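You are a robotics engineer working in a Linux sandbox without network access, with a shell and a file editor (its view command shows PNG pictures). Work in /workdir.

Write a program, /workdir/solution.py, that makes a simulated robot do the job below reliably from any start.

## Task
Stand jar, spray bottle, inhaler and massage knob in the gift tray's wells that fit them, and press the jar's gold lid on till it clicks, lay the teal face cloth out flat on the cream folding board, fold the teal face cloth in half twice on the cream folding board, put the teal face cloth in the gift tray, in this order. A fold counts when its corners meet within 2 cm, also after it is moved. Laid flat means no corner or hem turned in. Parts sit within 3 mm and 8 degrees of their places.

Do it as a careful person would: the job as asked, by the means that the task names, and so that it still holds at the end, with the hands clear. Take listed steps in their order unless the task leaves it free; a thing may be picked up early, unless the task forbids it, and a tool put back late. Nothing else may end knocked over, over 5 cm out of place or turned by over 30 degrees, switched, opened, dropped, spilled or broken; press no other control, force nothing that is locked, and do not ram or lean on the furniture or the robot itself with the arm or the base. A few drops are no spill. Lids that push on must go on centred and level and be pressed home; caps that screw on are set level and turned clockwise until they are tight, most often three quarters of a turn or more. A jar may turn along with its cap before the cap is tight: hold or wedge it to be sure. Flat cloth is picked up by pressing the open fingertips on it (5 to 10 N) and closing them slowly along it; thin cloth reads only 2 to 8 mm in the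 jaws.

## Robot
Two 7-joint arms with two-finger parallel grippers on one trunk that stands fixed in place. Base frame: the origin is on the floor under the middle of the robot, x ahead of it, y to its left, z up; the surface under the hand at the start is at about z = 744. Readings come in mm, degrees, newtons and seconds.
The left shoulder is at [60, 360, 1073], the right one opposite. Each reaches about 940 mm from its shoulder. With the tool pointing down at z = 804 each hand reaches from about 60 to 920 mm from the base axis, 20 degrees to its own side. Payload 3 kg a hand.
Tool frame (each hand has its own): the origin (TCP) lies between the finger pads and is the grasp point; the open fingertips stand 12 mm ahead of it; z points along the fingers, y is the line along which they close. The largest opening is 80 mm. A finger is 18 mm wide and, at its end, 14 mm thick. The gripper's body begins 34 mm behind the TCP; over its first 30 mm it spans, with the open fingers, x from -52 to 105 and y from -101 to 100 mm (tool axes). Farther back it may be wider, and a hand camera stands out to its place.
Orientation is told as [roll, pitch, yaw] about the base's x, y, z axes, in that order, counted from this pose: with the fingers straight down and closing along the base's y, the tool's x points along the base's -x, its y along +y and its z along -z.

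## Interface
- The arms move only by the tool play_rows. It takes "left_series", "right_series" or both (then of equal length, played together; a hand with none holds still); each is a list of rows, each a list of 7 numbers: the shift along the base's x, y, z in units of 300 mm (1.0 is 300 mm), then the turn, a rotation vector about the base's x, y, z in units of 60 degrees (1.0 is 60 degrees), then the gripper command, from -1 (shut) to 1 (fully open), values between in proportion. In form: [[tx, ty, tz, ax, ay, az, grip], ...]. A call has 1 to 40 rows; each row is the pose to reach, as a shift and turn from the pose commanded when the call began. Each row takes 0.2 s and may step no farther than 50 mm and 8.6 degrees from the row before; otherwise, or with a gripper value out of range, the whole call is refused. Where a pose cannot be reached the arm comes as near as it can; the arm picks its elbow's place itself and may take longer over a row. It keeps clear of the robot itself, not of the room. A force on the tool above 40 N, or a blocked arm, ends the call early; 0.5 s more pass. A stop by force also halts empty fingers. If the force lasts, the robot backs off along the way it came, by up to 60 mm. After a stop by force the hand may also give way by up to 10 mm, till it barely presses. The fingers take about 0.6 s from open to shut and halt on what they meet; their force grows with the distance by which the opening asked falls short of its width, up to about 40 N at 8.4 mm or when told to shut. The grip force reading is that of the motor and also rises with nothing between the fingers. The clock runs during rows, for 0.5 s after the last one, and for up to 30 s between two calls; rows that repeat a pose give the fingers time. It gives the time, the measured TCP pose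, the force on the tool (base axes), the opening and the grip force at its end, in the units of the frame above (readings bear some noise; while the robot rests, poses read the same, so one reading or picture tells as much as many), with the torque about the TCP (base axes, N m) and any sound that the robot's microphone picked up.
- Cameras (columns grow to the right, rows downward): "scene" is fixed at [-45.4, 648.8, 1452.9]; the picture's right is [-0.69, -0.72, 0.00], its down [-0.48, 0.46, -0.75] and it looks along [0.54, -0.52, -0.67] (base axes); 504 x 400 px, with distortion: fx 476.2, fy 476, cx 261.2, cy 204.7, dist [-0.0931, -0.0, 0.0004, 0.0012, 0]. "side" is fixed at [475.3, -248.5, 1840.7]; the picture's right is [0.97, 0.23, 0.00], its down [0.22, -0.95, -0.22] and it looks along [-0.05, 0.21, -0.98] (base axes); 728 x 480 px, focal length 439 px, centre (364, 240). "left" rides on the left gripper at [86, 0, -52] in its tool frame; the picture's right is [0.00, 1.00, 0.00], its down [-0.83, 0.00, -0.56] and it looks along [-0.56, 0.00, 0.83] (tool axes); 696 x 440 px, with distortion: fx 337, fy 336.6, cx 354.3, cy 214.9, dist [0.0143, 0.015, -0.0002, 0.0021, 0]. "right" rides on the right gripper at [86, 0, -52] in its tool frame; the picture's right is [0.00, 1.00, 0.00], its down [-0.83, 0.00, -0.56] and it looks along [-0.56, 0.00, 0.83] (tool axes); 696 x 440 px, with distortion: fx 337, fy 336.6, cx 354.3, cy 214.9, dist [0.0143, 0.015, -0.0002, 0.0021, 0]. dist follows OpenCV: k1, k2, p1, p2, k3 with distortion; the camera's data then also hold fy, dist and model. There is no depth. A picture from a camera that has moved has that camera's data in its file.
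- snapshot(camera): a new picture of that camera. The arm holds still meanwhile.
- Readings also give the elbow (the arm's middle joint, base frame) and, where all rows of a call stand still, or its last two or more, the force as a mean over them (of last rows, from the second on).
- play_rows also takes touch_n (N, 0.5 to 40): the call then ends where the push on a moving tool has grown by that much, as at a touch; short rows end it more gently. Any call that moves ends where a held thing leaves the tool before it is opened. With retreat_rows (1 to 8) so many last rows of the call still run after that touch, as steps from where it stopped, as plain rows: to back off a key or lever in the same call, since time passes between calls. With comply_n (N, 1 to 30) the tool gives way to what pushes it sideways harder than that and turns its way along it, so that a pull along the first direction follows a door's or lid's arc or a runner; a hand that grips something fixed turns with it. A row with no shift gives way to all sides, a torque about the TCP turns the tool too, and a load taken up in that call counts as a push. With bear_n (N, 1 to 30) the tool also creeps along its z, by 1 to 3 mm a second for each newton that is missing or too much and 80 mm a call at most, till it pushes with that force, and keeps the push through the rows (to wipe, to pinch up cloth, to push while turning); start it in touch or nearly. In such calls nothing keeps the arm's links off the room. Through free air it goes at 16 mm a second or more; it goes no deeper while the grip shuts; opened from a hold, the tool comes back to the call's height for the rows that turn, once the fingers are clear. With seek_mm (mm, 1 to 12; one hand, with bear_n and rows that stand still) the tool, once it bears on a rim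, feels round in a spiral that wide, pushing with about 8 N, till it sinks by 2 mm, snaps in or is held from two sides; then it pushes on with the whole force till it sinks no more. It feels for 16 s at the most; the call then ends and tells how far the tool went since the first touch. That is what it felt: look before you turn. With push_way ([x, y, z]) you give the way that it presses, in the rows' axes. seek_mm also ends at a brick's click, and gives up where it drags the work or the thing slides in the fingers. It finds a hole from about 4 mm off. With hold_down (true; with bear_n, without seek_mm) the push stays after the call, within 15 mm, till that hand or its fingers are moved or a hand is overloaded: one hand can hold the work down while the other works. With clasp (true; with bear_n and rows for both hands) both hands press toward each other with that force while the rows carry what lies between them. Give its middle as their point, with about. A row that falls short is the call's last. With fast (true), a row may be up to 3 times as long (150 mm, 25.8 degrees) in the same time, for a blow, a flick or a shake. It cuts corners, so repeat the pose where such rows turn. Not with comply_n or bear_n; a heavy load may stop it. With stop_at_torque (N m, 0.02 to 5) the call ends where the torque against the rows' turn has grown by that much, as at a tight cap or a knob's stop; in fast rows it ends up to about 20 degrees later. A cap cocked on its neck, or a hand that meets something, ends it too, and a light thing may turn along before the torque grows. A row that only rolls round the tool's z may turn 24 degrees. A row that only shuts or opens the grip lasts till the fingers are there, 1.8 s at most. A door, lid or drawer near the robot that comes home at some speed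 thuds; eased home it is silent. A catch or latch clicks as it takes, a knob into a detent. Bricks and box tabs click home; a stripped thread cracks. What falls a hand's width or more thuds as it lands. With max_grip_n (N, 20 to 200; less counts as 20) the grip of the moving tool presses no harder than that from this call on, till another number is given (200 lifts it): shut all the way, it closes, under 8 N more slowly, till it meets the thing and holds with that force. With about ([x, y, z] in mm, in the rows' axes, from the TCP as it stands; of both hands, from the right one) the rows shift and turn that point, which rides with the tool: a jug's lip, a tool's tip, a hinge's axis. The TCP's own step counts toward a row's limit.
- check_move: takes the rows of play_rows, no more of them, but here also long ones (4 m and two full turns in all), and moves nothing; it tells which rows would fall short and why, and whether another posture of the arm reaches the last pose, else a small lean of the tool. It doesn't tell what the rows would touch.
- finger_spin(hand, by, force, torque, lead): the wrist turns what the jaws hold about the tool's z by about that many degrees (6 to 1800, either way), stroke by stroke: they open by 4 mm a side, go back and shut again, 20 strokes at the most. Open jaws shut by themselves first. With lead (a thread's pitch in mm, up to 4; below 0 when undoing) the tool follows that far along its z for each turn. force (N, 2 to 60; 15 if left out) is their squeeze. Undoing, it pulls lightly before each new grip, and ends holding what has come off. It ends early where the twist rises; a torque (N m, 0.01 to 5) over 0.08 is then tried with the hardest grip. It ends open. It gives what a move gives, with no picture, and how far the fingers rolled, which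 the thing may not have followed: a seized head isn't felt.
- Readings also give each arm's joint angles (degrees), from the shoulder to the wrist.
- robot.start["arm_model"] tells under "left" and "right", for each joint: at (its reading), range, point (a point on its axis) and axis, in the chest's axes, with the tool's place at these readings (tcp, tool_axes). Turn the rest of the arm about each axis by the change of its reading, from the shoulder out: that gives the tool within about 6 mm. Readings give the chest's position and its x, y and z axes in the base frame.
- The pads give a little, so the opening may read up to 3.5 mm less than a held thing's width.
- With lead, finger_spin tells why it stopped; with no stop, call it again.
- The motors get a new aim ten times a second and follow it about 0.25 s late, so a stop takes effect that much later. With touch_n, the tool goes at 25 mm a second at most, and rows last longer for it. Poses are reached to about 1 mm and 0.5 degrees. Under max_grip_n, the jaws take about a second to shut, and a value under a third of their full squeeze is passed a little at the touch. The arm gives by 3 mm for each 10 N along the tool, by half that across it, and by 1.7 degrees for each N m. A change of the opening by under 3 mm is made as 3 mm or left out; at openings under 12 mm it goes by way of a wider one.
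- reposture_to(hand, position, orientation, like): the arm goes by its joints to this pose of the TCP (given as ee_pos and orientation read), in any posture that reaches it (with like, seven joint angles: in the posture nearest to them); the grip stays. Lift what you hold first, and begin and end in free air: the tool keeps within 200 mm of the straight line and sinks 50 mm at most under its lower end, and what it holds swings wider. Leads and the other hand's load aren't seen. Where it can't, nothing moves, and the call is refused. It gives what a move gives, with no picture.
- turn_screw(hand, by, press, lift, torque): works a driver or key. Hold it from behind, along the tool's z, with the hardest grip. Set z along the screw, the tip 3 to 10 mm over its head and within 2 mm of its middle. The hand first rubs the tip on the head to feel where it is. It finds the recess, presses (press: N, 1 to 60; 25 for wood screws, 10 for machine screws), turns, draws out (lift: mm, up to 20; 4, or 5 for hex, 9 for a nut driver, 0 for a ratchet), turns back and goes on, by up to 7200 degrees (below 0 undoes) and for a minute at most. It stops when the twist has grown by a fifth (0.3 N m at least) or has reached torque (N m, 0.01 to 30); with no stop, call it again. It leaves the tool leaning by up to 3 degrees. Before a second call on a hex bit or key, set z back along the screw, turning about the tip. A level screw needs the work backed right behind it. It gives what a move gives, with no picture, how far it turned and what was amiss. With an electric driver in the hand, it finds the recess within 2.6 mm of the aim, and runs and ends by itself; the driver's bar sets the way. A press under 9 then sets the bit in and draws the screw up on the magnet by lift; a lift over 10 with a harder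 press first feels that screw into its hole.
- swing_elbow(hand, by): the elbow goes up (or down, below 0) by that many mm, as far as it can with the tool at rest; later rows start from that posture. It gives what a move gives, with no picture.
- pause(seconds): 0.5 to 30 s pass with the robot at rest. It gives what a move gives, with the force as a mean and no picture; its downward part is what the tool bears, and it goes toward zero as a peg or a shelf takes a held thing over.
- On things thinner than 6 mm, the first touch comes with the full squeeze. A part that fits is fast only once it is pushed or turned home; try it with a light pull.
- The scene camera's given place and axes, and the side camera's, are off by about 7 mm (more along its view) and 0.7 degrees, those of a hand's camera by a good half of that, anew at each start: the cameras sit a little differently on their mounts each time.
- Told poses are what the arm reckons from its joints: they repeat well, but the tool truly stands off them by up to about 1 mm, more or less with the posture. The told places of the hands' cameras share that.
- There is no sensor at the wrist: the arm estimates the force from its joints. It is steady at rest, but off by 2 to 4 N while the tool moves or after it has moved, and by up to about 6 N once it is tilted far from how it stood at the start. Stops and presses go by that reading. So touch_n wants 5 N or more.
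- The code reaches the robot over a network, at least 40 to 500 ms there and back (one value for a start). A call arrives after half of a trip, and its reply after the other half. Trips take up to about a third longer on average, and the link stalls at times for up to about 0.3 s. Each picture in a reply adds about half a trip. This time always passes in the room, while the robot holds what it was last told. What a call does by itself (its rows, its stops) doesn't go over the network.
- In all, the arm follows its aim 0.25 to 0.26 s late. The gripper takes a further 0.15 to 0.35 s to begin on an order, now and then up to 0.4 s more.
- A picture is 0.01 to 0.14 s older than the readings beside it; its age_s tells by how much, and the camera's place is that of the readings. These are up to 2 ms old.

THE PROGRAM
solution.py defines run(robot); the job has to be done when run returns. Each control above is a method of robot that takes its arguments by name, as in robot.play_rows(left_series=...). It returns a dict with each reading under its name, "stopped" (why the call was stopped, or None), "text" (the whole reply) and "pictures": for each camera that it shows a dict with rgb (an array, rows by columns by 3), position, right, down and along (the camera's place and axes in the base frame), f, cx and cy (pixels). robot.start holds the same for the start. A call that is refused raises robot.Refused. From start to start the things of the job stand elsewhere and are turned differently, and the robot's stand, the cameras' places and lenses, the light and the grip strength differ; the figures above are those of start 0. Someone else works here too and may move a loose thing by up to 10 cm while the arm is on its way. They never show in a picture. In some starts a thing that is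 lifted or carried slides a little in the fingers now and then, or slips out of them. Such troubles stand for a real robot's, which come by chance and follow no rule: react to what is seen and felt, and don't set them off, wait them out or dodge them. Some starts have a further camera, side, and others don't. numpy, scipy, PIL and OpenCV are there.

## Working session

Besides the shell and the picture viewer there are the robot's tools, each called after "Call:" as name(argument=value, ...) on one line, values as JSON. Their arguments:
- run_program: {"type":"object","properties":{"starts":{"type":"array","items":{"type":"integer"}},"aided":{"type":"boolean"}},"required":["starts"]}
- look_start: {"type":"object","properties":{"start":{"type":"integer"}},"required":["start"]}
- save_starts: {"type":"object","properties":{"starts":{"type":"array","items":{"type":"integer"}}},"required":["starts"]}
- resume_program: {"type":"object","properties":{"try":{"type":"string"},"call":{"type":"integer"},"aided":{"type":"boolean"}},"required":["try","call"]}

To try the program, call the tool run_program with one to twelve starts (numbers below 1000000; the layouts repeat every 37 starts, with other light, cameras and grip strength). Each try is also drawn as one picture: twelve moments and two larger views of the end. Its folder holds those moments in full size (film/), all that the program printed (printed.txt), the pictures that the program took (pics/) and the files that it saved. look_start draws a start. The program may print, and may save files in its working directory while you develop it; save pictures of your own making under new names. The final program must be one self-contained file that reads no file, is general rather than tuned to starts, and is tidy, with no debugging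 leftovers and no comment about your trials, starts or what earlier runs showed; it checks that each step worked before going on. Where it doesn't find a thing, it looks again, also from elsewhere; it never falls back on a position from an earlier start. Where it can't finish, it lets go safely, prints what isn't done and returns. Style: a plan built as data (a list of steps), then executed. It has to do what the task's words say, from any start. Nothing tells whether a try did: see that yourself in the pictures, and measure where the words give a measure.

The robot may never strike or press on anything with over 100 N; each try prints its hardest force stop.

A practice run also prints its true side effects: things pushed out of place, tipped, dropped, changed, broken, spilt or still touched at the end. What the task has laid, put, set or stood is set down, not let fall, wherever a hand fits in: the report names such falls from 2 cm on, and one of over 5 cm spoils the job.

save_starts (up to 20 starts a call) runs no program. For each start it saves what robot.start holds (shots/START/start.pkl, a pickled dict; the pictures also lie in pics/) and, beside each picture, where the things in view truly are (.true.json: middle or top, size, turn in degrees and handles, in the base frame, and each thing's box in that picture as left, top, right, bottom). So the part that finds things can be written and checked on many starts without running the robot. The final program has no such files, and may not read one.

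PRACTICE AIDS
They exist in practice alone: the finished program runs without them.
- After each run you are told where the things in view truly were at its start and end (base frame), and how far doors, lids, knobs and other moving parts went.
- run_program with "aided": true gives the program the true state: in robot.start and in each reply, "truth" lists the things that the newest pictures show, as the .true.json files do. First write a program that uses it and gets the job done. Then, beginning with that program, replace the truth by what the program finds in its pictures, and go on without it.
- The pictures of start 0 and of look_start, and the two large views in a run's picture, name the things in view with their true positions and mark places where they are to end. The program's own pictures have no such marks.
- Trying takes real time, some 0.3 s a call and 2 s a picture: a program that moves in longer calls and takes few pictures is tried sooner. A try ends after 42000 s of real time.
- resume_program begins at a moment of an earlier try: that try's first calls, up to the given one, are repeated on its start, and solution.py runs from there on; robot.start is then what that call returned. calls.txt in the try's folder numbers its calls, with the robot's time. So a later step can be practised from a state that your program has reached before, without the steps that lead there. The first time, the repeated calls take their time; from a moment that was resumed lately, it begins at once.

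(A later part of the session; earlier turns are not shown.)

```bash
cd /workdir; wc -l src/*; cat src/70_fold.py
```

```text
   143 src/10_head.py
   303 src/20_view.py
   285 src/30_things.py
   156 src/35_cloth.py
   163 src/40_arms.py
   242 src/50_room.py
   213 src/60_job.py
   304 src/65_rigid.py
   332 src/70_fold.py
    39 src/90_run.py
  2180 total


# ---------------------------------------------------------------- spreading, folding and stowing the cloth

ROUNDS = 20
MEETING = 16.0      # the farthest that the tips of a good fold are seen to lie apart
HALF, QUARTER = (156, 302), (158, 158)      # the sides of the folded cloth

FIRST_SKEW = 10.0   # the first fold is made askew, since the second one leaves its outer layer short

# A pinch: the jaws' opening; how far inside the edge its middle lies; the roll that brings the outer finger down
# beside the layers; how far it draws the cloth toward the edge; how far beyond the TCP the edge falls when let go;
# the least width that the jaws read with all layers in them; and, where the hand is to keep its slant so that the
# layers don't shear, the further roll with which it lays them down.
Bite = namedtuple("Bite", "opening depth roll drag lead least laying", defaults=(None,))
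RIDGE = Bite(CLOTH_BITE, 0, 0, 0, 0, 2)
ONE_LAYER = Bite(CLOTH_BITE, 16, 4, 12, 32, 2)
CORNER_TIP = Bite(32.0, 12, 5, 10, 23, 2)
TWO_LAYERS = Bite(CLOTH_BITE, 16, 8, 15, 31, 6.4)
FOUR_LAYERS = Bite(56.0, 24, 12, 0, 34, 10.2, 6)

Handling = namedtuple("Handling", "cost pinches bite paths")     # each path begins with the pose of its pinch


def has_sides(box, sides):
    return bool((np.abs(np.linalg.norm(box[1:3] - box[:2], axis=1) - sides) < 20).all())


def best(plans, good_enough=45):
    """The first of these plans that is good enough, else the best."""
    found = []
    for plan in plans:
        found.append(plan)
        if plan.cost < good_enough:
            break
    return min(found, key=first)


class Folder(Packer):
    """Handles the cloth: each move is planned from a fresh picture, and judged by the next."""

    def __init__(self, robot):
        super().__init__(robot)
        self.cloth = None
        self.misses = []
        self.side = None        # where the second fold leaves the corners: 1 at the left, -1 at the right

    def see_cloth(self, near=None):
        """Look straight down on the whole cloth."""
        room = self.room
        if near is None:
            near = np.mean([block[:2] for block in room.cloth], 0) if room.cloth else room.board
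        for _ in range(3):
            cloth = self.note_cloth(self.view_of(at_height(near, BOARD_Z), 450)) \
                or self.search(self.note_cloth, near - room.board, "face cloth")
            aside, near = dist(cloth.middle, near), cloth.middle
            if aside < (90 if cloth.whole else 10):
                break
        self.cloth = cloth
        return cloth

    def handling(self, pinches, ways, bite=ONE_LAYER):
        """The best way for hands to make these pinches and pass these (point, turn about the vertical)."""
        options = {hand: [] for hand in pinches}
        for hand, pinch in pinches.items():
            missed = sum(60 for place in self.misses if dist(place, pinch.edge) < 20)
            pinchings = self.room.pinching(hand, pinch, bite)
            if bite.laying is None:
                pinchings = {yaw: (cost, yaw, pose) for cost, yaw, pose in pinchings[::-1]}.values()
            for cost, yaw, pose in pinchings:
                if any(max(abs(yaw), abs(yaw + change)) > MOST_YAW for _, change in ways[hand]):
                    continue
                if bite.laying is None:
                    costs, poses = zip(*(self.room.reaching(hand, point, yaw + change) for point, change in ways[hand]))
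                else:
                    R = turn(at_height(across(pinch.inward), 0), -bite.laying) @ pose.R
                    poses = [Pose(point, turn(UP, change) @ R) for point, change in ways[hand]]
                    costs = [self.room.crowding(hand, pose, CLOTH_BITE, self.room.hard_blocks()) for pose in poses]
                options[hand].append((cost + missed + max(costs), [pose, *poses]))
        found = [Handling(math.inf, pinches, bite, None)]
        for choice in itertools.product(*options.values()):
            paths = {hand: path for hand, (_, path) in zip(options, choice)}
            gap = min(hands_apart(dict(zip(paths, poses)), bite.opening) for poses in zip(*paths.values())) if len(paths) > 1 else 99
            if gap > 18:
                found.append(Handling(sum(map(first, choice)) + max(45 - gap, 0), pinches, bite, paths))
        return min(found, key=first)

    def pinch(self, plan):
        """Take hold of the cloth. Returns whether all hands of the plan have it."""
        arms, poses = self.arms, {}
        if len(plan.paths) == 1:
            self.park(OTHER[next(iter(plan.paths))])
        for hand in sorted(plan.paths, key=lambda hand: -dist(arms.pose(hand).p, PARK[hand].p)):
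            edge, inward = plan.pinches[hand]
            if self.follow(hand, shifted(plan.paths[hand][0], 90 * UP), plan.bite.opening):
                self.misses += 4 * [edge]
                return False
            close = sight_cloth(arms.look(hand), edge - 70, edge + 70, 400)
            found = close and (edge if plan.bite is RIDGE and close.covers(edge[None]) else close.pinch_near(edge).edge)
            log('pinch error', close and found - edge) #DBG
            if close is None or dist(found, edge) > 16:
                self.misses.append(edge)
                return False
            poses[hand] = shifted(plan.paths[hand][0], at_height(inward * ((found - edge) @ inward), 0))
        arms.move({hand: [shifted(pose, 22 * UP)] for hand, pose in poses.items()})
        for hand, pose in poses.items():
            arms.go(hand, shifted(pose, -6 * UP), touch_n=5)
        for shares in ((1, 1, 1, 0.7, 0.4, 0, 0), (0, 0), (0, 0)):
            if not arms.play({hand: [(arms.pose(hand), plan.bite.opening * share) for share in shares] for hand in poses}, bear_n=6):
                break
        missed = [plan.pinches[hand].edge for hand in poses if arms.width(hand) < plan.bite.least]
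        if missed:
            self.misses += missed
            arms.move({hand: [shifted(arms.pose(hand), 10 * UP)] for hand in poses})
            self.release(poses, plan.bite.opening)
        return not missed

    def release(self, hands, opening):
        arms = self.arms
        arms.play({hand: [(arms.pose(hand), opening)] for hand in hands})
        arms.move({hand: [shifted(arms.pose(hand), 90 * UP)] for hand in hands}, step=30.0)

    def handle(self, plan, halt=None, step=30.0):
        """Pinch, carry and let go as planned, resting at the pose `halt`. Returns whether all went through."""
        arms = self.arms
        if plan.cost == math.inf:
            raise Trouble("the hands find no way to take the face cloth")
        if not self.pinch(plan):
            return False
        stop = None
        if halt:
            stop = arms.move({hand: path[1:halt + 1] for hand, path in plan.paths.items()}, step=step)
            if not stop:
                arms.play({hand: [(path[halt], 0.0)] * 5 for hand, path in plan.paths.items()})
        if not stop:
            stop = arms.move({hand: path[(halt or 0) + 1:] for hand, path in plan.paths.items()}, step=step)
        if stop and any(arms.width(hand) > 2 for hand in plan.paths):
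            arms.move({hand: [shifted(arms.pose(hand), 30 * UP), shifted(path[-1], 70 * UP), shifted(path[-1], 15 * UP)]
                       for hand, path in plan.paths.items()}, step=step)
        self.release(plan.paths, plan.bite.opening)
        self.misses.clear()
        return not stop

    # Spreading. Hung from any point, the cloth trails a corner; hung from a corner, the opposite one; hung from a
    # corner and from a point beside the opposite one, two neighbouring corners; and hung from these it is flat.

    def flat_middle(self):
        return self.room.board + (-22, np.clip((170 - self.room.board[1]) / 4, -22, 22))

    def lay_flat(self):
        moves = ((self.sheet_plans, self.flat_middle()), (self.triangle_plans, self.room.board + (-60, 30)),
                 (self.trail_plans, self.room.board + (-60, 50)))
        near, history = None, []
        for _ in range(ROUNDS):
            cloth = self.see_cloth(near)
            tips = cloth.square()
            if tips is not None and (np.abs(tips - self.room.board) < BOARD_HALF).all():
                cost, self.side = min(self.foldings(tips))
                if cost < math.inf:
                    return True
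            for plans, place in moves:
                plan = None if history[-3:] == [plans] * 3 else min(plans(cloth), key=first, default=None)
                if plan and plan.cost < 650:
                    history.append(plans)
                    near = place if self.handle(plan, halt=3) else None
                    break
            else:
                history.clear()
        raise Trouble("the face cloth did not come to lie flat")

    def drape(self, pinches, span, depth, end):
        """Lift the cloth with both hands `span` apart, and draw it from the table's near edge up to `end`."""
        line = pinches["left"].edge - pinches["right"].edge
        change, start = wrap(90 - heading(line)), self.room.low[0] - 10
        middle = (pinches["left"].edge + pinches["right"].edge) / 2
        ways = {}
        for hand, (edge, inward) in pinches.items():
            y = end[1] + SIDE[hand] * span / 2
            halfway = (middle + (start, end[1])) / 2 + SIDE[hand] * np.linalg.norm(line) / 2 * direction(90 - change / 2)
            ways[hand] = [(at_height(edge + 15 * inward, BOARD_Z + 80), 0), (at_height(halfway, BOARD_Z + 0.8 * depth), change / 2)]
            ways[hand] += [(np.array([x, y, BOARD_Z + height]), change) for x, height in (
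                (start, depth + 30), (start + 100, depth - 35), (max(end[0] - 90, start + 150), 85), (end[0], 26))]
        return self.handling(pinches, ways)

    def sheet_plans(self, cloth):
        """Take a corner, and the one at the other end of its hem."""
        for corner, hem in itertools.product(cloth.corners, (0, 1)):
            along, inward = corner.hems[hem], corner.hems[1 - hem]
            ends = [(50 * (other_hem != hem) + 50 * (other.hems[1 - other_hem] @ inward < 0.3), other.tip, other.pinch(other_hem))
                    for other in cloth.corners for other_hem in (0, 1) if -other.hems[other_hem] @ unit(other.tip - corner.tip) > 0.8]
            ends += [(120, bulge.edge, bulge) for bulge in cloth.bulges()[:3] if unit(bulge.edge - corner.tip) @ along > 0.96]
            for doubt, tip, pinch in ends:
                length, line = dist(tip, corner.tip), unit(tip - corner.tip)
                doubt += CLOTH_SIDE - length + 2 * max(55 - cloth.hem_run(corner, 1 - hem), 0)
                if line @ along > 0.8 and 0.72 < length / CLOTH_SIDE < 1.04 and abs(line[1]) > 0.35 and doubt < 220:
                    pinches = dict(zip(HANDS, sorted((corner.pinch(hem), pinch), key=lambda p: -p.edge[1])))
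                    plan = self.drape(pinches, CLOTH_SIDE - 2 * CORNER_INSET - 10, CLOTH_SIDE - 20,
                                      self.flat_middle() + (CLOTH_SIDE / 2 - ONE_LAYER.lead, 0))
                    yield plan._replace(cost=plan.cost + doubt)

    def triangle_plans(self, cloth):
        """Take one end of a long-drawn cloth, and its edge beside the other end."""
        left, right = sorted(cloth.ends(), key=lambda pinch: -pinch.edge[1])
        if dist(left.edge, right.edge) < 1.12 * CLOTH_SIDE or unit(left.edge - right.edge)[1] < 0.35:
            return
        for hand, end, other in (("right", right, left), ("left", left, right)):
            places = [(200, end.edge + 80 * spin(angle) @ unit(other.edge - end.edge)) for angle in (-40, 40)]
            for corner, hem in itertools.product(cloth.corners, (0, 1)):
                run = min(cloth.hem_run(corner, hem) - 15, 100)
                if dist(corner.tip, end.edge) < 45 and run >= 45:
                    places.append((2 * (100 - run), corner.tip + run * corner.hems[hem]))
            for doubt, place in places:
                beside = cloth.pinch_near(place)
                span = max(dist(other.edge, beside.edge) - 25, CLOTH_SIDE)
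                end = self.room.board + (60, span / 2 - 90) - np.clip((self.room.board[1] - 75) / 150, 0, 1) * np.array([45, 55])
                plan = self.drape({hand: beside, OTHER[hand]: other}, span, 250, end)
                yield plan._replace(cost=plan.cost + doubt + 50 * (hand == "left"))

    def trail_plans(self, cloth):
        """Take a corner, a bulge or any of the cloth, and draw it out from the board's near right to its far left."""
        start, way = self.room.board + (-175, -140), direction(62)
        holds = [(0, Pinch(corner.tip + 4 * corner.hems.sum(0), unit(corner.hems.sum(0))), ONE_LAYER) for corner in cloth.corners]
        holds += [(100 + 15 * rank, pinch, ONE_LAYER) for rank, pinch in enumerate(cloth.bulges()[:5])]
        holds += [(300, Pinch(cloth.middle + 30 * way, -way), RIDGE) for way in ring(8)]
        for (penalty, pinch, bite), hand, share in itertools.product(holds, HANDS, (1.0, 0.7)):
            if share < 1 and plan.cost < math.inf:
                continue
            for extra, change in ((0, wrap(heading(-way) - heading(pinch.inward))), (30, wrap(heading(way) - heading(pinch.inward), 180))):
                ways = [(at_height(pinch.edge + 20 * pinch.inward, BOARD_Z + 90), 0),
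                        (at_height(0.7 * pinch.edge + 0.3 * start, BOARD_Z + 390), change / 2)]
                ways += [(at_height(start + share * along * way, BOARD_Z + height), change)
                         for along, height in ((0, 430), (20, 370), (130, 345), (270, 255), (370, 130), (415, 34))]
                plan = self.handling({hand: pinch}, {hand: ways}, bite)
                yield plan._replace(cost=plan.cost + penalty + extra + 400 * (1 - share))
            if plan.cost < 40 and hand == HANDS[0] and share == 1:
                return

    # Folding and stowing.

    def turn_over(self, pinches, targets, bite, height):
        """Bring pinched edges over onto their targets, letting go at that height."""
        ways = {}
        for hand, (edge, inward) in pinches.items():
            start, end = edge + 16 * inward, targets[hand] - (bite.drag + bite.lead) * unit(targets[hand] - edge)
            ways[hand] = [(at_height(start + share * (end - start), BOARD_Z + up), 0)
                          for share, up in ((0.1, 65), (0.35, 105), (0.65, 105), (0.92, height + 30), (1, height))]
        return self.handling(pinches, ways, bite)

    def first_fold(self, tips, side):
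        """Both hands bring the near corners onto the far ones. The second fold is to go to that side."""
        pinches, targets = {}, {}
        for hand, (near, far, other) in zip(HANDS, (tips[[3, 2, 0]], tips[[0, 1, 3]])):
            inset = CORNER_INSET * unit(other - near)
            pinches[hand] = Pinch(near + inset, unit(far - near))
            targets[hand] = far + inset + side * FIRST_SKEW * unit(tips[2] - tips[1])
        return self.turn_over(pinches, targets, CORNER_TIP, 28)

    def second_folds(self, box, side):
        """One hand brings a short edge onto the one at that side, holding it near its two corners."""
        ahead = unit(box[1] - box[0])
        for inset, hand in itertools.product((45, 60, 30, 80, 100), HANDS):
            edge, target = (box[1:3] - inset * ahead)[::side]
            plan = self.turn_over({hand: Pinch(edge, unit(target - edge))}, {hand: target + 4 * ahead}, TWO_LAYERS, 36)
            yield plan._replace(cost=plan.cost + 2 * abs(inset - 45))

    def stowings(self, box, side):
        """One hand takes the folded cloth beside its four corners and draws it across the compartment."""
        tray, ahead = self.room.tray, unit(box[1] - box[0])
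        middle, tip, aside = tray.point(COMPARTMENT), box[1 + (side > 0)], side * across(ahead)
        holds = [(1.5 * (inset - 28), Pinch(tip - inset * ahead, -aside)) for inset in (28, 45, 65, 85)]
        holds += [(50 + 1.5 * (inset - 28), Pinch(tip - inset * aside, -ahead)) for inset in (28, 50, 75)]
        for (penalty, pinch), hand in itertools.product(sorted(holds, key=first), HANDS):
            offset = box.mean(0) - pinch.edge - FOUR_LAYERS.lead * pinch.inward
            for change in sorted((wrap(tray.yaw + angle - heading(ahead)) for angle in range(0, 360, 90)), key=abs):
                back = spin(change) @ offset
                ways = [(at_height(box.mean(0) + share * offset, BOARD_Z + height), 0) for share, height in ((-0.6, 100), (0.6, 265))]
                ways += [(at_height(middle + share * back, TRAY_FLOOR_Z + height), change)
                         for share, height in ((1.3, 265), (1.3, 215), (0.9, 165), (0, 110), (-0.8, 62), (-1, 36))]
                plan = self.handling({hand: pinch}, {hand: ways}, FOUR_LAYERS)
                yield plan._replace(cost=plan.cost + penalty + 0.2 * abs(change))

    def foldings(self, tips):
        """For each side to which the second fold may go, what the folding and stowing of a flat cloth would cost."""
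        half = np.array([tips[:2].mean(0), tips[1], tips[2], tips[2:].mean(0)]) - 10 * unit(tips[1] - tips[0])
        for side in (-1, 1):
            quarter = (half + half[[3, 2, 2, 3] if side > 0 else [0, 1, 1, 0]]) / 2 - 10 * side * unit(tips[2] - tips[1])
            costs = [self.first_fold(tips, side).cost, best(self.second_folds(half, side)).cost, best(self.stowings(quarter, side)).cost]
            yield sum(costs), side

    def corners_meet(self, box, corner, allowance=0.0):
        """Look straight down on a corner of the folded cloth: do the tips of its layers lie together?"""
        tip = at_height(box[corner], BOARD_Z + 14)
        spread = corner_spread(self.view_of(tip, 210, self.nearest_hands(tip)), box, corner, tip[2])
        log('close look', round(spread, 1)) #DBG
        return spread < min(MEETING + allowance + self.setbacks / 2, 20)

    def see_box(self, near, ahead=(1, 0)):
        box = self.see_cloth(near).box(ahead)
        log('box', *box, dist(box[0], box[1]), dist(box[1], box[2]), self.cloth.area) #DBG
        return box

    def fold_once(self):
        tips = self.cloth.square()
        self.handle(self.first_fold(tips, self.side), step=24.0)
        box = self.see_box(tips[1:3].mean(0) - (70, 0))
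        return has_sides(box, HALF) and self.corners_meet(box, 1, 3) and self.corners_meet(box, 2, 3)

    def fold_again(self):
        box = self.cloth.box((1, 0))
        for _ in range(3):
            done = self.handle(best(self.second_folds(box, self.side)), step=24.0)
            box = self.see_box(box.mean(0) + (0, done * self.side * CLOTH_SIDE / 4))
            if done or not has_sides(box, HALF):
                break
        return has_sides(box, QUARTER) and self.corners_meet(box, 1 + (self.side > 0))

    def stow(self):
        box = self.cloth.box((1, 0))
        self.see_tray()
        for _ in range(3):
            plan = best(self.stowings(box, self.side))
            if self.handle(plan, halt=4, step=24.0):
                break
            box = self.see_box(box.mean(0))
            if not has_sides(box, QUARTER):
                return False
        self.see_tray()
        tray, (path,) = self.room.tray, plan.paths.values()
        box = self.see_box(tray.point(COMPARTMENT), spin(angles_of(path[-1].R)[0] - angles_of(path[0].R)[0]) @ (box[1] - box[0]))
        inside = (np.abs(tray.local(self.cloth.outline) - COMPARTMENT) < COMPARTMENT_HALF + 8).all()
        log('inside', inside, np.abs(tray.local(self.cloth.outline) - COMPARTMENT).max(0)) #DBG
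        return inside and has_sides(box, QUARTER) and self.corners_meet(box, 1 + (self.side > 0), 2)
```

```bash
cd /workdir; cat dev/cycle.py; cat tools/stw.py; python3 tools/stw.py $(cd runs; ls -d 029_*)
```

```text
# stow experiments: lift the folded cloth and lay it down again on the board, then stow it
_last.update(limit=1150)
_SETS = [(Bite(56.0, 24, 12, 0, 34, 10.2, 0), 28), (Bite(56.0, 24, 12, 0, 34, 10.2, 13), 28),
         (Bite(56.0, 24, 12, 0, 34, 10.2, 6), 75), (Bite(70.0, 31, 10, 0, 41, 10.2, 8), 40)]
def _cycles(self):
    k0 = int(abs(self.arms.robot.start['left_ee_pos'][0] * 10))
    home = None
    for k in range(k0, k0 + 6):
        bite, inset = _SETS[k % 4]
        box = self.cloth.box((1, 0)); side = self.side
        if not has_sides(box, QUARTER): return True
        if home is None: home = box.mean(0)
        ahead = unit(box[1] - box[0]); tip, aside = box[1 + (side > 0)], side * across(ahead)
        pinch = Pinch(tip - inset * ahead, -aside); offset = box.mean(0) - pinch.edge - bite.lead * pinch.inward
        change = -heading(ahead); back = spin(change) @ offset
        ways = [(at_height(box.mean(0) + share * offset, BOARD_Z + height), 0) for share, height in ((-0.6, 100), (0.6, 265))]
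        ways += [(at_height(home + share * back, TRAY_FLOOR_Z + height), change)
                 for share, height in ((1.3, 265), (1.3, 215), (0.9, 165), (0, 110), (-0.8, 62), (-1, 36))]
        plan = min((self.handling({hand: pinch}, {hand: ways}, bite) for hand in HANDS), key=first)
        if plan.cost == math.inf: continue
        log('> stow'); log('SET', k % 4, k - k0)
        self.handle(plan, halt=4, step=24.0)
        box = self.see_box(home); log('landed', spin(-change) @ (box.mean(0) - home) @ np.array([aside, ahead]).T)
        if k % 2: self.corners_meet(box, 1 + (side > 0))
        log('< stow cycle')
    return True
def _stow(self):
    log('SET', 4, 6); Folder.stow(self); return True
PLAN = PLAN[:11] + [Step('cycles', _cycles), Step('stow', _stow)]
"""stw.py runs...: per-layer offsets (u outward of the pinch, v along the edge toward the corner, z) before/after each stow"""
import sys,re,ast,numpy as np,itertools,math
np.set_printoptions(precision=0,suppress=True,linewidth=200)
def corners(l):
    m=re.search(r'\((\[\[.*\]\]), ([\d.]+), ([\d.]+)\)',l)
    return np.array(ast.literal_eval(m.group(1)),float) if m else None
def sp(c): return max(np.linalg.norm(a[:2]-b[:2]) for a,b in itertools.combinations(c,2))
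def D(a): return np.array([math.cos(math.radians(a)),math.sin(math.radians(a))])
A=[];SET='';OUT=[]
for r in sys.argv[1:]:
    ins=False;c=None;state=0
    for l in open(f'/workdir/runs/{r}/log.txt'):
        if l.startswith('> stow'): ins=True
        if l.startswith('< stow'): ins=False
        if l.startswith('SET'): SET=l.split()[1]+'.'+l.split()[2]
        if ' look ' in l and l[0]=='#':
            cc=corners(l)
            if cc is not None:
                c=cc
                if state==3:
                    state=0; ch=yaw1-yaw0; u0=-D(inw); s=np.sign((before[:,:2].mean(0)-edge)@D(inw+90)); v0=s*D(inw+90); u1=-D(inw+ch); v1=s*D(inw+90+ch)
                    o=np.argsort(before[:,2]); f=lambda c,u,v:np.c_[(c[o,:2]-c[o[0],:2])@u,(c[o,:2]-c[o[0],:2])@v,c[o,2]-744]
                    a,b=f(before,u0,v0),f(c,u1,v1); A.append(b-a)
                    OUT.append(re.sub(r' +',' ',' '.join(map(str,(SET,r.split('start')[1],hand,f'{ori[1]} w{w} sp{sp(before):.0f}>{sp(c):.0f}','u',a[1:,0],b[1:,0],'v',a[1:,1],b[1:,1],'z',a[:,2],b[:,2])))).replace('.]',']').replace('. ',' ').replace('[ ','['))
        if ins:
            m=re.match(r'> handle H\(\d+,(\w)\[ *([-\d.]+) +([-\d.]+) *\](-?\d+)',l)
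            if m: hand=m.group(1); edge=np.array([float(m.group(2)),float(m.group(3))]); inw=float(m.group(4)); before=c; state=1
            m=re.search(r'\] \[([-\d.]+), ([-\d.]+), ([-\d.]+)\] w([\d.]+)',l)
            if m and l[0]=='#':
                if state==1: yaw0=float(m.group(3)); ori=[round(float(m.group(i))) for i in (1,2)]
                if state==2: yaw1=float(m.group(3)); w=m.group(4)
            if l.startswith('< pinch'): state=2 if 'True' in l else 0
            if l.startswith('> release') and state==2: state=3
print('\n'.join(sorted(OUT)))
0.0 2 l 0 w14.4 sp9>16 u [6 7 2] [8 3 -8] v [-2 -0 -7] [-3 0 1] z [7 13 20 25] [3 7 14 20]
0.0 35 l 0 w10.5 sp14>13 u [9 14 10] [10 8 3] v [-8 -1 -5] [-8 -0 -1] z [3 10 18 23] [3 6 13 22]
0.1 9 l 0 w11.4 sp17>27 u [5 8 -2] [2 -3 -19] v [7 6 17] [7 7 19] z [3 6 16 26] [3 7 14 20]
0.3 5 r -21 w11.5 sp12>32 u [4 12 2] [-3 -2 -16] v [-0 2 8] [8 19 28] z [7 13 13 29] [3 12 15 20]
0.4 2 l 0 w14.1 sp23>26 u [-22 -9 -19] [-25 -13 -23] v [5 -1 7] [7 3 10] z [4 6 10 29] [3 5 11 30]
0.4 3 r -12 w12.6 sp14>25 u [2 2 -9] [-0 -4 -19] v [1 6 10] [3 9 16] z [3 8 13 21] [3 8 14 20]
1.0 15 l 0 w12.9 sp10>14 u [7 4 0] [11 2 -1] v [-7 -1 -6] [-8 -1 -1] z [5 11 17 25] [3 4 15 23]
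1.0 5 r -12 w15.0 sp8>14 u [1 6 -2] [5 13 5] v [-1 5 4] [0 6 8] z [5 13 20 24] [3 7 8 23]
1.1 2 l 0 w13.8 sp16>30 u [8 3 -8] [29 30 21] v [-4 -0 2] [-4 0 5] z [3 7 14 20] [3 8 17 40]
1.1 35 l 0 w13.5 sp13>19 u [10 8 3] [11 1 -5] v [-8 0 -1] [-5 5 5] z [3 6 13 22] [3 4 15 22]
1.2 9 r 0 w9.8 sp27>18 u [3 -2 -17] [7 12 0] v [7 7 21] [7 9 18] z [3 7 14 20] [3 3 11 20]
1.4 5 r -12 w11.9 sp32>32 u [-4 -4 -18] [-7 4 -6] v [8 19 26] [9 24 32] z [3 12 15 20] [3 8 5 19]
1.5 2 l 0 w12.3 sp26>33 u [-24 -13 -22] [-23 -15 -28] v [9 4 12] [7 8 17] z [3 5 11 30] [3 3 11 25]
1.5 3 r -12 w11.1 sp25>27 u [0 -4 -18] [6 -2 -17] v [3 9 17] [-1 8 14] z [3 8 14 20] [3 6 15 24]
2.0 28 l -22 w14.1 sp10>28 u [8 3 -1] [-27 -27 -28] v [-6 -6 -8] [-1 -4 -6] z [7 9 17 27] [7 10 19 31]
2.0 8 l 0 w12.1 sp13>16 u [7 12 7] [4 12 13] v [-2 -5 -9] [-1 -6 -10] z [4 10 14 26] [18 22 20 38]
2.1 0 l 0 w15.4 sp12>14 u [4 3 -7] [10 13 3] v [-3 -5 1] [-1 -5 -2] z [3 14 20 27] [8 16 21 35]
2.1 15 l -1 w11.2 sp14>18 u [11 2 -1] [13 1 -3] v [-8 -1 -1] [-12 -5 -5] z [3 4 15 23] [30 36 44 49]
2.1 5 r -12 w10.8 sp14>12 u [5 13 5] [4 12 1] v [0 5 8] [0 3 8] z [3 7 8 23] [7 13 13 29]
2.2 2 l 0 w13.8 sp30>27 u [28 30 21] [26 22 10] v [-7 -3 3] [-8 -9 -1] z [3 8 17 40] [7 3 10 29]
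2.2 24 l -32 w11.2 sp11>13 u [8 9 7] [1 13 7] v [-7 1 -2] [-3 1 -2] z [7 9 13 21] [24 29 32 43]
2.2 35 l 0 w10.8 sp19>17 u [10 2 -4] [11 5 -1] v [-6 5 6] [-6 3 6] z [3 4 15 22] [19 22 33 39]
2.3 9 l 0 w11.5 sp18>19 u [7 12 1] [1 8 -4] v [7 9 18] [10 10 19] z [3 3 11 20] [3 4 12 30]
2.5 0 l 0 w12.0 sp14>56 u [10 13 3] [47 7 -3] v [-2 -6 -2] [-24 -2 2] z [8 16 21 35] [3 4 11 16]
2.5 18 l 22 w11.1 sp25>33 u [11 22 6] [-2 9 -6] v [7 12 25] [12 19 32] z [3 12 18 20] [10 17 23 25]
2.5 5 r -12 w13.3 sp32>36 u [7 -6 -2] [9 -1 -2] v [23 10 32] [24 11 36] z [3 5 8 19] [3 5 9 24]
3.0 9 l 0 w12.5 sp8>17 u [2 5 -2] [5 8 -3] v [-3 -6 -4] [7 7 17] z [5 10 18 24] [3 6 16 26]
3.1 28 r 12 w12.2 sp28>14 u [-27 -27 -28] [-6 -7 -14] v [-1 -4 -6] [0 -6 -3] z [7 10 19 31] [4 33 41 46]
3.2 15 l 0 w11.6 sp18>63 u [12 1 -3] [-44 -52 -55] v [-13 -5 -5] [24 27 30] z [30 36 44 49] [0 11 26 33]
3.2 18 l 0 w10.3 sp18>24 u [9 18 13] [14 24 15] v [-4 -2 -3] [-3 -1 8] z [3 11 19 25] [5 14 17 30]
3.3 2 l 0 w17.3 sp27>23 u [-26 -4 -16] [-22 -9 -19] v [8 -1 7] [5 -1 7] z [3 7 10 29] [4 6 10 29]
3.3 3 r 0 w13.5 sp15>14 u [4 15 9] [2 2 -9] v [-4 -3 -3] [1 6 10] z [3 10 12 26] [3 8 13 21]
3.3 35 l 0 w11.7 sp17>56 u [10 5 -0] [-35 -39 -45] v [-7 2 6] [23 30 34] z [19 22 33 39] [-1 15 30 37]
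3.4 9 l 0 w14.7 sp19>24 u [4 10 1] [2 17 8] v [9 8 19] [10 9 23] z [3 4 12 30] [3 7 20 39]
4.6 2 l 0 w11.5 sp33>19 u [23 8 -5] [-2 10 -7] v [-8 1 10] [-7 6 12] z [3 3 11 25] [10 3 28 40]
4.6 24 l -12 w10.9 sp13>15 u [1 13 7] [5 15 6] v [-3 1 -2] [-1 1 1] z [24 29 32 43] [5 29 36 43]
4.6 3 r -12 w11.1 sp27>30 u [6 -2 -16] [10 2 -14] v [-1 8 15] [-6 3 11] z [3 6 15 24] [4 3 17 25]
4.6 35 l -12 w9.9 sp58>59 u [-40 -42 -45] [-45 -41 -52] v [27 32 36] [19 24 29] z [-1 7 13 18] [10 13 22 22]
4.6 9 r 0 w13.8 sp33>45 u [2 14 -2] [1 8 -14] v [15 16 33] [17 25 42] z [3 5 21 24] [5 3 14 13]
```

```bash
cd /workdir; cat src/90_run.py; cat src/35_cloth.py; cat dev/debug.py
```

```text
# ---------------------------------------------------------------- the plan

# An action returns whether it worked. If it did not, the work goes on from `back` steps earlier.
Step = namedtuple("Step", "words action arguments back", defaults=((), 0))

PLAN = [Step("find the board, the tray and the things", Folder.survey),
        *(Step(f"stand the {thing.name} in its well", Folder.pack, (thing,)) for thing in (JAR, BOTTLE, INHALER, KNOB)),
        Step("set the gold lid on the jar", Folder.pack, (LID,)),
        Step("press the lid till it clicks", Folder.press_lid, back=1),
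        Step("check the things in the tray", Folder.check_things, back=5),
        Step("lay the face cloth out flat on the board", Folder.lay_flat),
        Step("fold the face cloth in half", Folder.fold_once, back=1),
        Step("fold it in half again", Folder.fold_again, back=2),
        Step("put it in the gift tray", Folder.stow, back=3),
        Step("check the things in the tray once more", Folder.check_things, back=10)]
MOST_SETBACKS = 10
PATIENCE = 2400.0       # seconds after which a step that fails is not tried again


def run(robot):
    worker, number = Folder(robot), 0
    while number < len(PLAN):
        step = PLAN[number]
        try:
            worked = step.action(worker, *step.arguments)
        except Exception as trouble:
            print(f"Could not {step.words}: {trouble}")
            worked = False
            worker.empty_hands()
        number += 1 if worked else -step.back
        worker.setbacks += not worked
        if not worked and (worker.setbacks > MOST_SETBACKS or worker.arms.reading["clock"] > PATIENCE):
            print("Not done:", "; ".join(step.words for step in PLAN[number:]))
            break
    if worker.room:
        for hand in HANDS:
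            worker.park(hand)


# ---------------------------------------------------------------- the cloth

CLOTH_SIDE = 296.0
CLOTH_Z = 748.0
STRIPE = (18.0, 30.0)       # from the striped hem
CORNER_INSET = 14.0         # a pinch lies this far along the hem from its corner

Pinch = namedtuple("Pinch", "edge inward")      # a point of the outline, and the direction into the cloth


class Corner(namedtuple("Corner", "tip hems")):
    """A free corner, with the directions of its striped hem and of its plain one."""

    def pinch(self, hem):
        return Pinch(self.tip + CORNER_INSET * self.hems[hem], self.hems[1 - hem])


def corner_parts(hems, step):
    """The patches round a corner with these hems, as weights: two of teal, one of the stripe, two beside the cloth."""
    half = round(48 / step)
    offsets = np.stack(np.meshgrid(*[np.arange(-half, half + 1) * step] * 2, indexing="ij"), -1)
    along, inward = np.moveaxis(offsets @ hems.T, -1, 0)
    near = (along > 3) & (along < 24)
    parts = (near & (inward > 3) & (inward < STRIPE[0] - 3), near & (inward > STRIPE[1] + 3) & (inward < STRIPE[1] + 9),
             near & (inward > STRIPE[0] + 3) & (inward < STRIPE[1] - 3),
             (along > -8) & (along < -2.5) & (inward > -6) & (inward < 32),
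             (inward > -8) & (inward < -2.5) & (along > -6) & (along < 24))
    return [np.float32(part / part.sum()) for part in parts]


class Cloth:
    """The cloth as a picture shows it from above."""

    def __init__(self, plan, teal, shape):
        self.plan, self.teal, self.shape = plan, teal, shape
        contour = max(cv2.findContours(shape.astype(np.uint8), cv2.RETR_EXTERNAL, cv2.CHAIN_APPROX_NONE)[0], key=len)
        self.outline = ndimage.gaussian_filter1d(plan.place(contour[:, 0, ::-1]), 1.5, axis=0, mode="wrap")
        self.area = shape.sum() * plan.step ** 2
        self.middle = plan.grid[shape].mean(0)
        self.whole = not (ndimage.binary_dilation(shape, iterations=4) & ~plan.seen).any()

    def corners(self):
        """The corners that lie free, known by their right angle and the end of a stripe."""
        rows, columns = (slice(max(c.min() - 35, 0), c.max() + 35) for c in np.nonzero(self.shape))
        shapes = [np.array([direction(a), side * across(direction(a))]) for a in range(0, 360, 6) for side in (-1, 1)]
        beside = self.plan.seen & ~self.shape
        maps = [np.float32(m[rows, columns]) for m in (self.teal, self.teal, self.shape & ~self.teal, beside, beside)]
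        scores = np.array([np.prod([cv2.filter2D(m, -1, part, borderType=cv2.BORDER_CONSTANT)
                                    for m, part in zip(maps, corner_parts(hems, self.plan.step))], 0) for hems in shapes])
        found = []
        for _ in range(6):
            best, row, column = np.unravel_index(scores.argmax(), scores.shape)
            if scores[best, row, column] < 0.85:
                break
            top, left = max(row - 12, 0), max(column - 12, 0)
            window = scores[:, top:row + 13, left:column + 13]
            alike, down, right = np.nonzero(window > scores[best, row, column] - 0.04)
            tip = self.plan.place([rows.start + top + down.mean(), columns.start + left + right.mean()])
            found.append(Corner(tip, np.array([unit(hem) for hem in np.mean([shapes[k] for k in alike], 0)])))
            window[:] = 0
        return found

    def covers(self, points):
        return self.plan.read(self.shape.astype(np.float32), points) > 0.5

    def pinch_near(self, xy):
        """The pinch at the point of the outline that is nearest to xy."""
        edge = self.outline[np.linalg.norm(self.outline - xy, axis=1).argmin()]
        around = edge + 25 * ring(36)
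        return Pinch(edge, unit((around[self.covers(around)] - edge).sum(0)))

    def bulges(self):
        """Pinches where the outline juts out, the sharpest first."""
        filled = self.covers(self.outline[:, None] + 30 * ring(36)).mean(1) - np.linalg.norm(self.outline - self.middle, axis=1) / 1500
        peaks = np.nonzero(filled == ndimage.minimum_filter1d(filled, 45, mode="wrap"))[0]
        return [self.pinch_near(self.outline[k]) for k in sorted(peaks, key=lambda k: filled[k])]

    def ends(self):
        """Pinches at the two points of the outline that lie farthest apart."""
        points = self.outline[::3]
        lengths = np.linalg.norm(points[:, None] - points, axis=-1)
        return [self.pinch_near(points[k]) for k in np.unravel_index(lengths.argmax(), lengths.shape)]

    def hem_run(self, corner, hem):
        """How far one of a corner's hems runs on in the open, about straight."""
        for length in range(30, 140, 5):
            point = corner.tip + length * corner.hems[hem]
            pinch = self.pinch_near(point)
            if dist(pinch.edge, point) > 3 + 0.1 * length or pinch.inward @ corner.hems[1 - hem] < 0.85:
                break
        return length

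    def box(self, ahead):
        """The corners of the smallest rectangle round the cloth: near right, far right, far left, near left."""
        points = cv2.boxPoints(cv2.minAreaRect(self.outline.astype(np.float32))).astype(float)
        along = max((unit(b - a) for a, b in zip(points, np.roll(points, 1, 0))), key=lambda side: side @ ahead)
        return np.array([max(points, key=lambda p: p @ (x * along + y * across(along))) for x, y in ((-1, -1), (1, -1), (1, 1), (-1, 1))])

    def square(self):
        """The tips of the four corners, ordered as those of the box, if the cloth lies flat; else None."""
        if len(self.corners) != 4:
            return None
        tips = np.array([min((corner.tip for corner in self.corners), key=lambda tip: dist(tip, p)) for p in self.box((1, 0))])
        sides = np.linalg.norm(tips - np.roll(tips, 1, 0), axis=1)
        diagonals = np.linalg.norm(tips[:2] - tips[2:], axis=1) / math.sqrt(2)
        inside = tips + 12 * np.array([unit(tips.mean(0) - tip) for tip in tips])
        filled = self.covers(np.linspace(inside, np.roll(inside, 1, 0), 40)).all()
        return tips if filled and min(*sides, *diagonals) > CLOTH_SIDE - 16 else None

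    def blocks(self):
        """Columns as high as the cloth may be heaped."""
        depth = ndimage.distance_transform_edt(self.shape)[::20, ::20] * self.plan.step
        highest = 80 if self.area < 0.4 * CLOTH_SIDE ** 2 else 40
        return [Block(*xy, 0, 0, 0, 20, TABLE_Z + min(25 + 1.3 * d, highest), True)
                for xy, d in zip(self.plan.grid[::20, ::20][depth > 6], depth[depth > 6])]


def sight_cloth(view, low, high, least=2500):
    """The largest patch of the cloth that the view shows between these bounds, or None."""
    plan = Plan(view, low, high, CLOTH_Z, 1.5)
    teal = ndimage.binary_opening((likeness(plan.colour, *TEAL) > 0.3) & plan.seen, iterations=1)
    labels, count = ndimage.label(ndimage.binary_fill_holes(cv2.morphologyEx(teal.astype(np.uint8), cv2.MORPH_CLOSE, disc(8))))
    areas = np.bincount(labels.ravel(), minlength=2)[1:] * plan.step ** 2
    return Cloth(plan, teal, labels == areas.argmax() + 1) if areas.max() > least else None


def corner_spread(view, box, corner, z):
    """How far apart the layers' tips lie at this corner of a folded cloth's box; infinite if they don't lie orderly.

    The outline shows the tips that stick out, and the end of the stripe that of the top layer.
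    """
    tip = box[corner]
    outward = np.array([unit(tip - box[corner - 1]), unit(tip - box[(corner + 1) % 4])])
    plan = Plan(view, tip - 150, tip + 150, z, 0.75)
    near = (np.abs((tip - plan.grid) @ outward.T - 45) < 60).all(-1)
    teal = ndimage.binary_opening((likeness(plan.colour, *TEAL) > 0.3) & plan.seen, iterations=2)
    if (teal & near).sum() < 4000:
        return math.inf
    level = plan.colour[..., 2]
    pale = (cv2.morphologyEx(teal.astype(np.uint8), cv2.MORPH_CLOSE, disc(13)) > 0) & (level > np.median(level[teal]) + 0.3)
    even = ndimage.gaussian_gradient_magnitude(level, 1.0) < 0.022
    labels, count = ndimage.label(ndimage.binary_opening(pale & even & near & ~teal, iterations=2))
    if not count:
        return math.inf
    stripe = plan.grid[labels == np.bincount(labels.ravel())[1:].argmax() + 1]
    along = np.linalg.svd(stripe - stripe.mean(0), full_matrices=False)[2][0]
    along, aside = sorted((way * np.sign(way @ outward.sum(0)) for way in (along, across(along))), key=lambda way: -abs(way @ along))
    reach = stripe @ along
    tips = [stripe[reach > reach.max() - 8].mean(0) + 3.5 * along + (np.mean(STRIPE) + 3) * aside]
    points = plan.grid[teal & near] - 2 * outward.sum(0)
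    tips += [points[(points @ (direction(angle) @ outward)).argmax()] for angle in (25, 65)]
    log('tips', np.ptp(reach), *tips) #DBG
    return max(dist(a, b) for a, b in itertools.combinations(tips, 2))


# ================= development only
import time as _time, pickle as _pickle, traceback as _tb
np.set_printoptions(precision=1, suppress=True, linewidth=200)
def log(*a):
    with open('log.txt', 'a') as f: print(*a, file=f)
_calls = [0]
class _Robot:
    def __init__(s, r): s.r = r; s.start = r.start; s.Refused = r.Refused
    def __getattr__(s, name):
        def call(**kw):
            t0 = _time.time(); _calls[0] += 1
            try: r = getattr(s.r, name)(**kw)
            except s.Refused as e: log('REFUSED', name, e); _calls[0] -= 1; raise
            if r.get('clock', 0) > _last.get('limit', 1300): raise KeyboardInterrupt('time limit')
            if name == 'snapshot':
                tr = r.get('truth') or []
                c = [t for t in tr if t['name'] == 'teal face cloth']
                _last['truth'] = tr
                log(f'#{_calls[0]} look', kw['camera'], *[(t['own_corners'], t['lies_open'], t['top_z']) for t in c if _last.get('cloth')])
            elif 'clock' in r and 'left_ee_pos' in r:
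                hs = [h for h in HANDS if h + '_series' in kw or kw.get('hand') == h] or HANDS
                o = {k: v for k, v in kw.items() if not k.endswith('series')}
                log(f"#{_calls[0]} [{r['clock']:.1f} +{_time.time()-t0:.0f}s]", len(kw.get(hs[0] + '_series', [])), o or '', *[f"{h[0].upper()} {r[h+'_ee_pos']} {r[h+'_orientation']} w{r[h+'_width']} g{r[h+'_gripper_force']} F{r[h+'_ft_force']} J{np.round(r[h+'_joint angles']).astype(int).tolist()}" for h in hs], r['stopped'] or '', *[(k, v) for k, v in r.items() if 'sound' in k or 'heard' in k or 'out of reach' in k])
            else: log(f'#{_calls[0]}', name, r['text'][:300])
            return r
        return call
_last = {'cloth': True}
def _wrap(cls, name):
    f = getattr(cls, name)
    def show(a):
        if isinstance(a, Thing): return a.name
        if isinstance(a, Pose): return f'P{a.p}'
        if isinstance(a, Grasp): return f'G({a.cost:.0f},{a.hand},{angles_of(a.pose.R)[:2].round()},w{a.width:.0f}/{a.opening:.0f})'
        if isinstance(a, Handling): return f'H({a.cost:.0f},' + ' '.join(f'{h[0]}{p.edge}{heading(p.inward):.0f}' for h, p in a.pinches.items()) + f' n{len(next(iter(a.paths.values()))) if a.paths else 0})'
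        if isinstance(a, Cloth): return f'Cloth(area {a.area/CLOTH_SIDE**2:.2f} whole {a.whole} ' + ' '.join(f'{c.tip}{heading(c.hems[0]):.0f}/{heading(c.hems[1]):.0f}' for c in a.corners) + ')'
        if isinstance(a, (tuple, list)) and not hasattr(a, '_fields'): return '(' + ', '.join(show(x) for x in a) + ')'
        if isinstance(a, dict): return str(list(a))
        if isinstance(a, (View, Plan)) or callable(a): return type(a).__name__
        if isinstance(a, float): return f'{a:.2f}'
        return str(a)[:160]
    def g(self, *a, **k):
        log('>', name, *map(show, a))
        try: r = f(self, *a, **k)
        except Trouble: raise
        except Exception: log('EXC', _tb.format_exc()[-600:]); raise
        log('<', name, show(r)); return r
    setattr(cls, name, g)
_look = Arms.look
def _look2(self, hand):
    v = _look(self, hand); w = _last.get('worker')
    _pickle.dump(dict(clock=self.reading['clock'], extra={k: getattr(w, k) for k in ('side',) if hasattr(w, k)}, hand=hand, pose=tuple(v.hand), opening=v.opening, cams={h: c.__dict__ for h, c in self.cameras.items()}, truth=_last.get('truth'),
                      board=w and w.room and w.room.board, tray=w and w.room and w.room.tray and tuple(w.room.tray)), open(f'v{_calls[0]:03d}.pkl', 'wb'))
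    v.number = _calls[0]
    return v
Arms.look = _look2
_init = Worker.__init__
def _init2(self, robot): _init(self, robot); _last['worker'] = self
Worker.__init__ = _init2
for _c in [c for c in list(globals().values()) if isinstance(c, type) and issubclass(c, Worker)]:
    for _n in list(_c.__dict__):
        if callable(_c.__dict__[_n]) and _n not in ('__init__', 'park', 'follow', 'travel', 'nearest_hands', 'place_of', 'holding_pose', 'still_holds', 'view_of', 'note_things', 'note_thing', 'note_cloth', 'let_go', 'load_stance', 'handling', 'drape', 'flat_middle', 'turn_over', 'stowing', 'untwist_', 'sheet_plans', 'triangle_plans', 'trail_plans', 'second_folds', 'first_fold', 'foldings', 'stowings', 'hiding', 'at_place', 'see_box', 'fit_tray', 'look_at_load', 'sits_home', 'lower', 'over_place') and not _n.startswith('_'): _wrap(_c, _n)
_release = Folder.release
def _release2(self, hands, opening):
    if _last.get('shots', False):
        for h in hands: self.arms.look(h)
    _release(self, hands, opening)
Folder.release = _release2
PLAN = [s._replace(action=getattr(Folder, s.action.__name__)) for s in PLAN]
_run = run
def run(robot):
    try: _run(_Robot(robot))
    except BaseException: log(_tb.format_exc()); print(_tb.format_exc()[-300:])
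```

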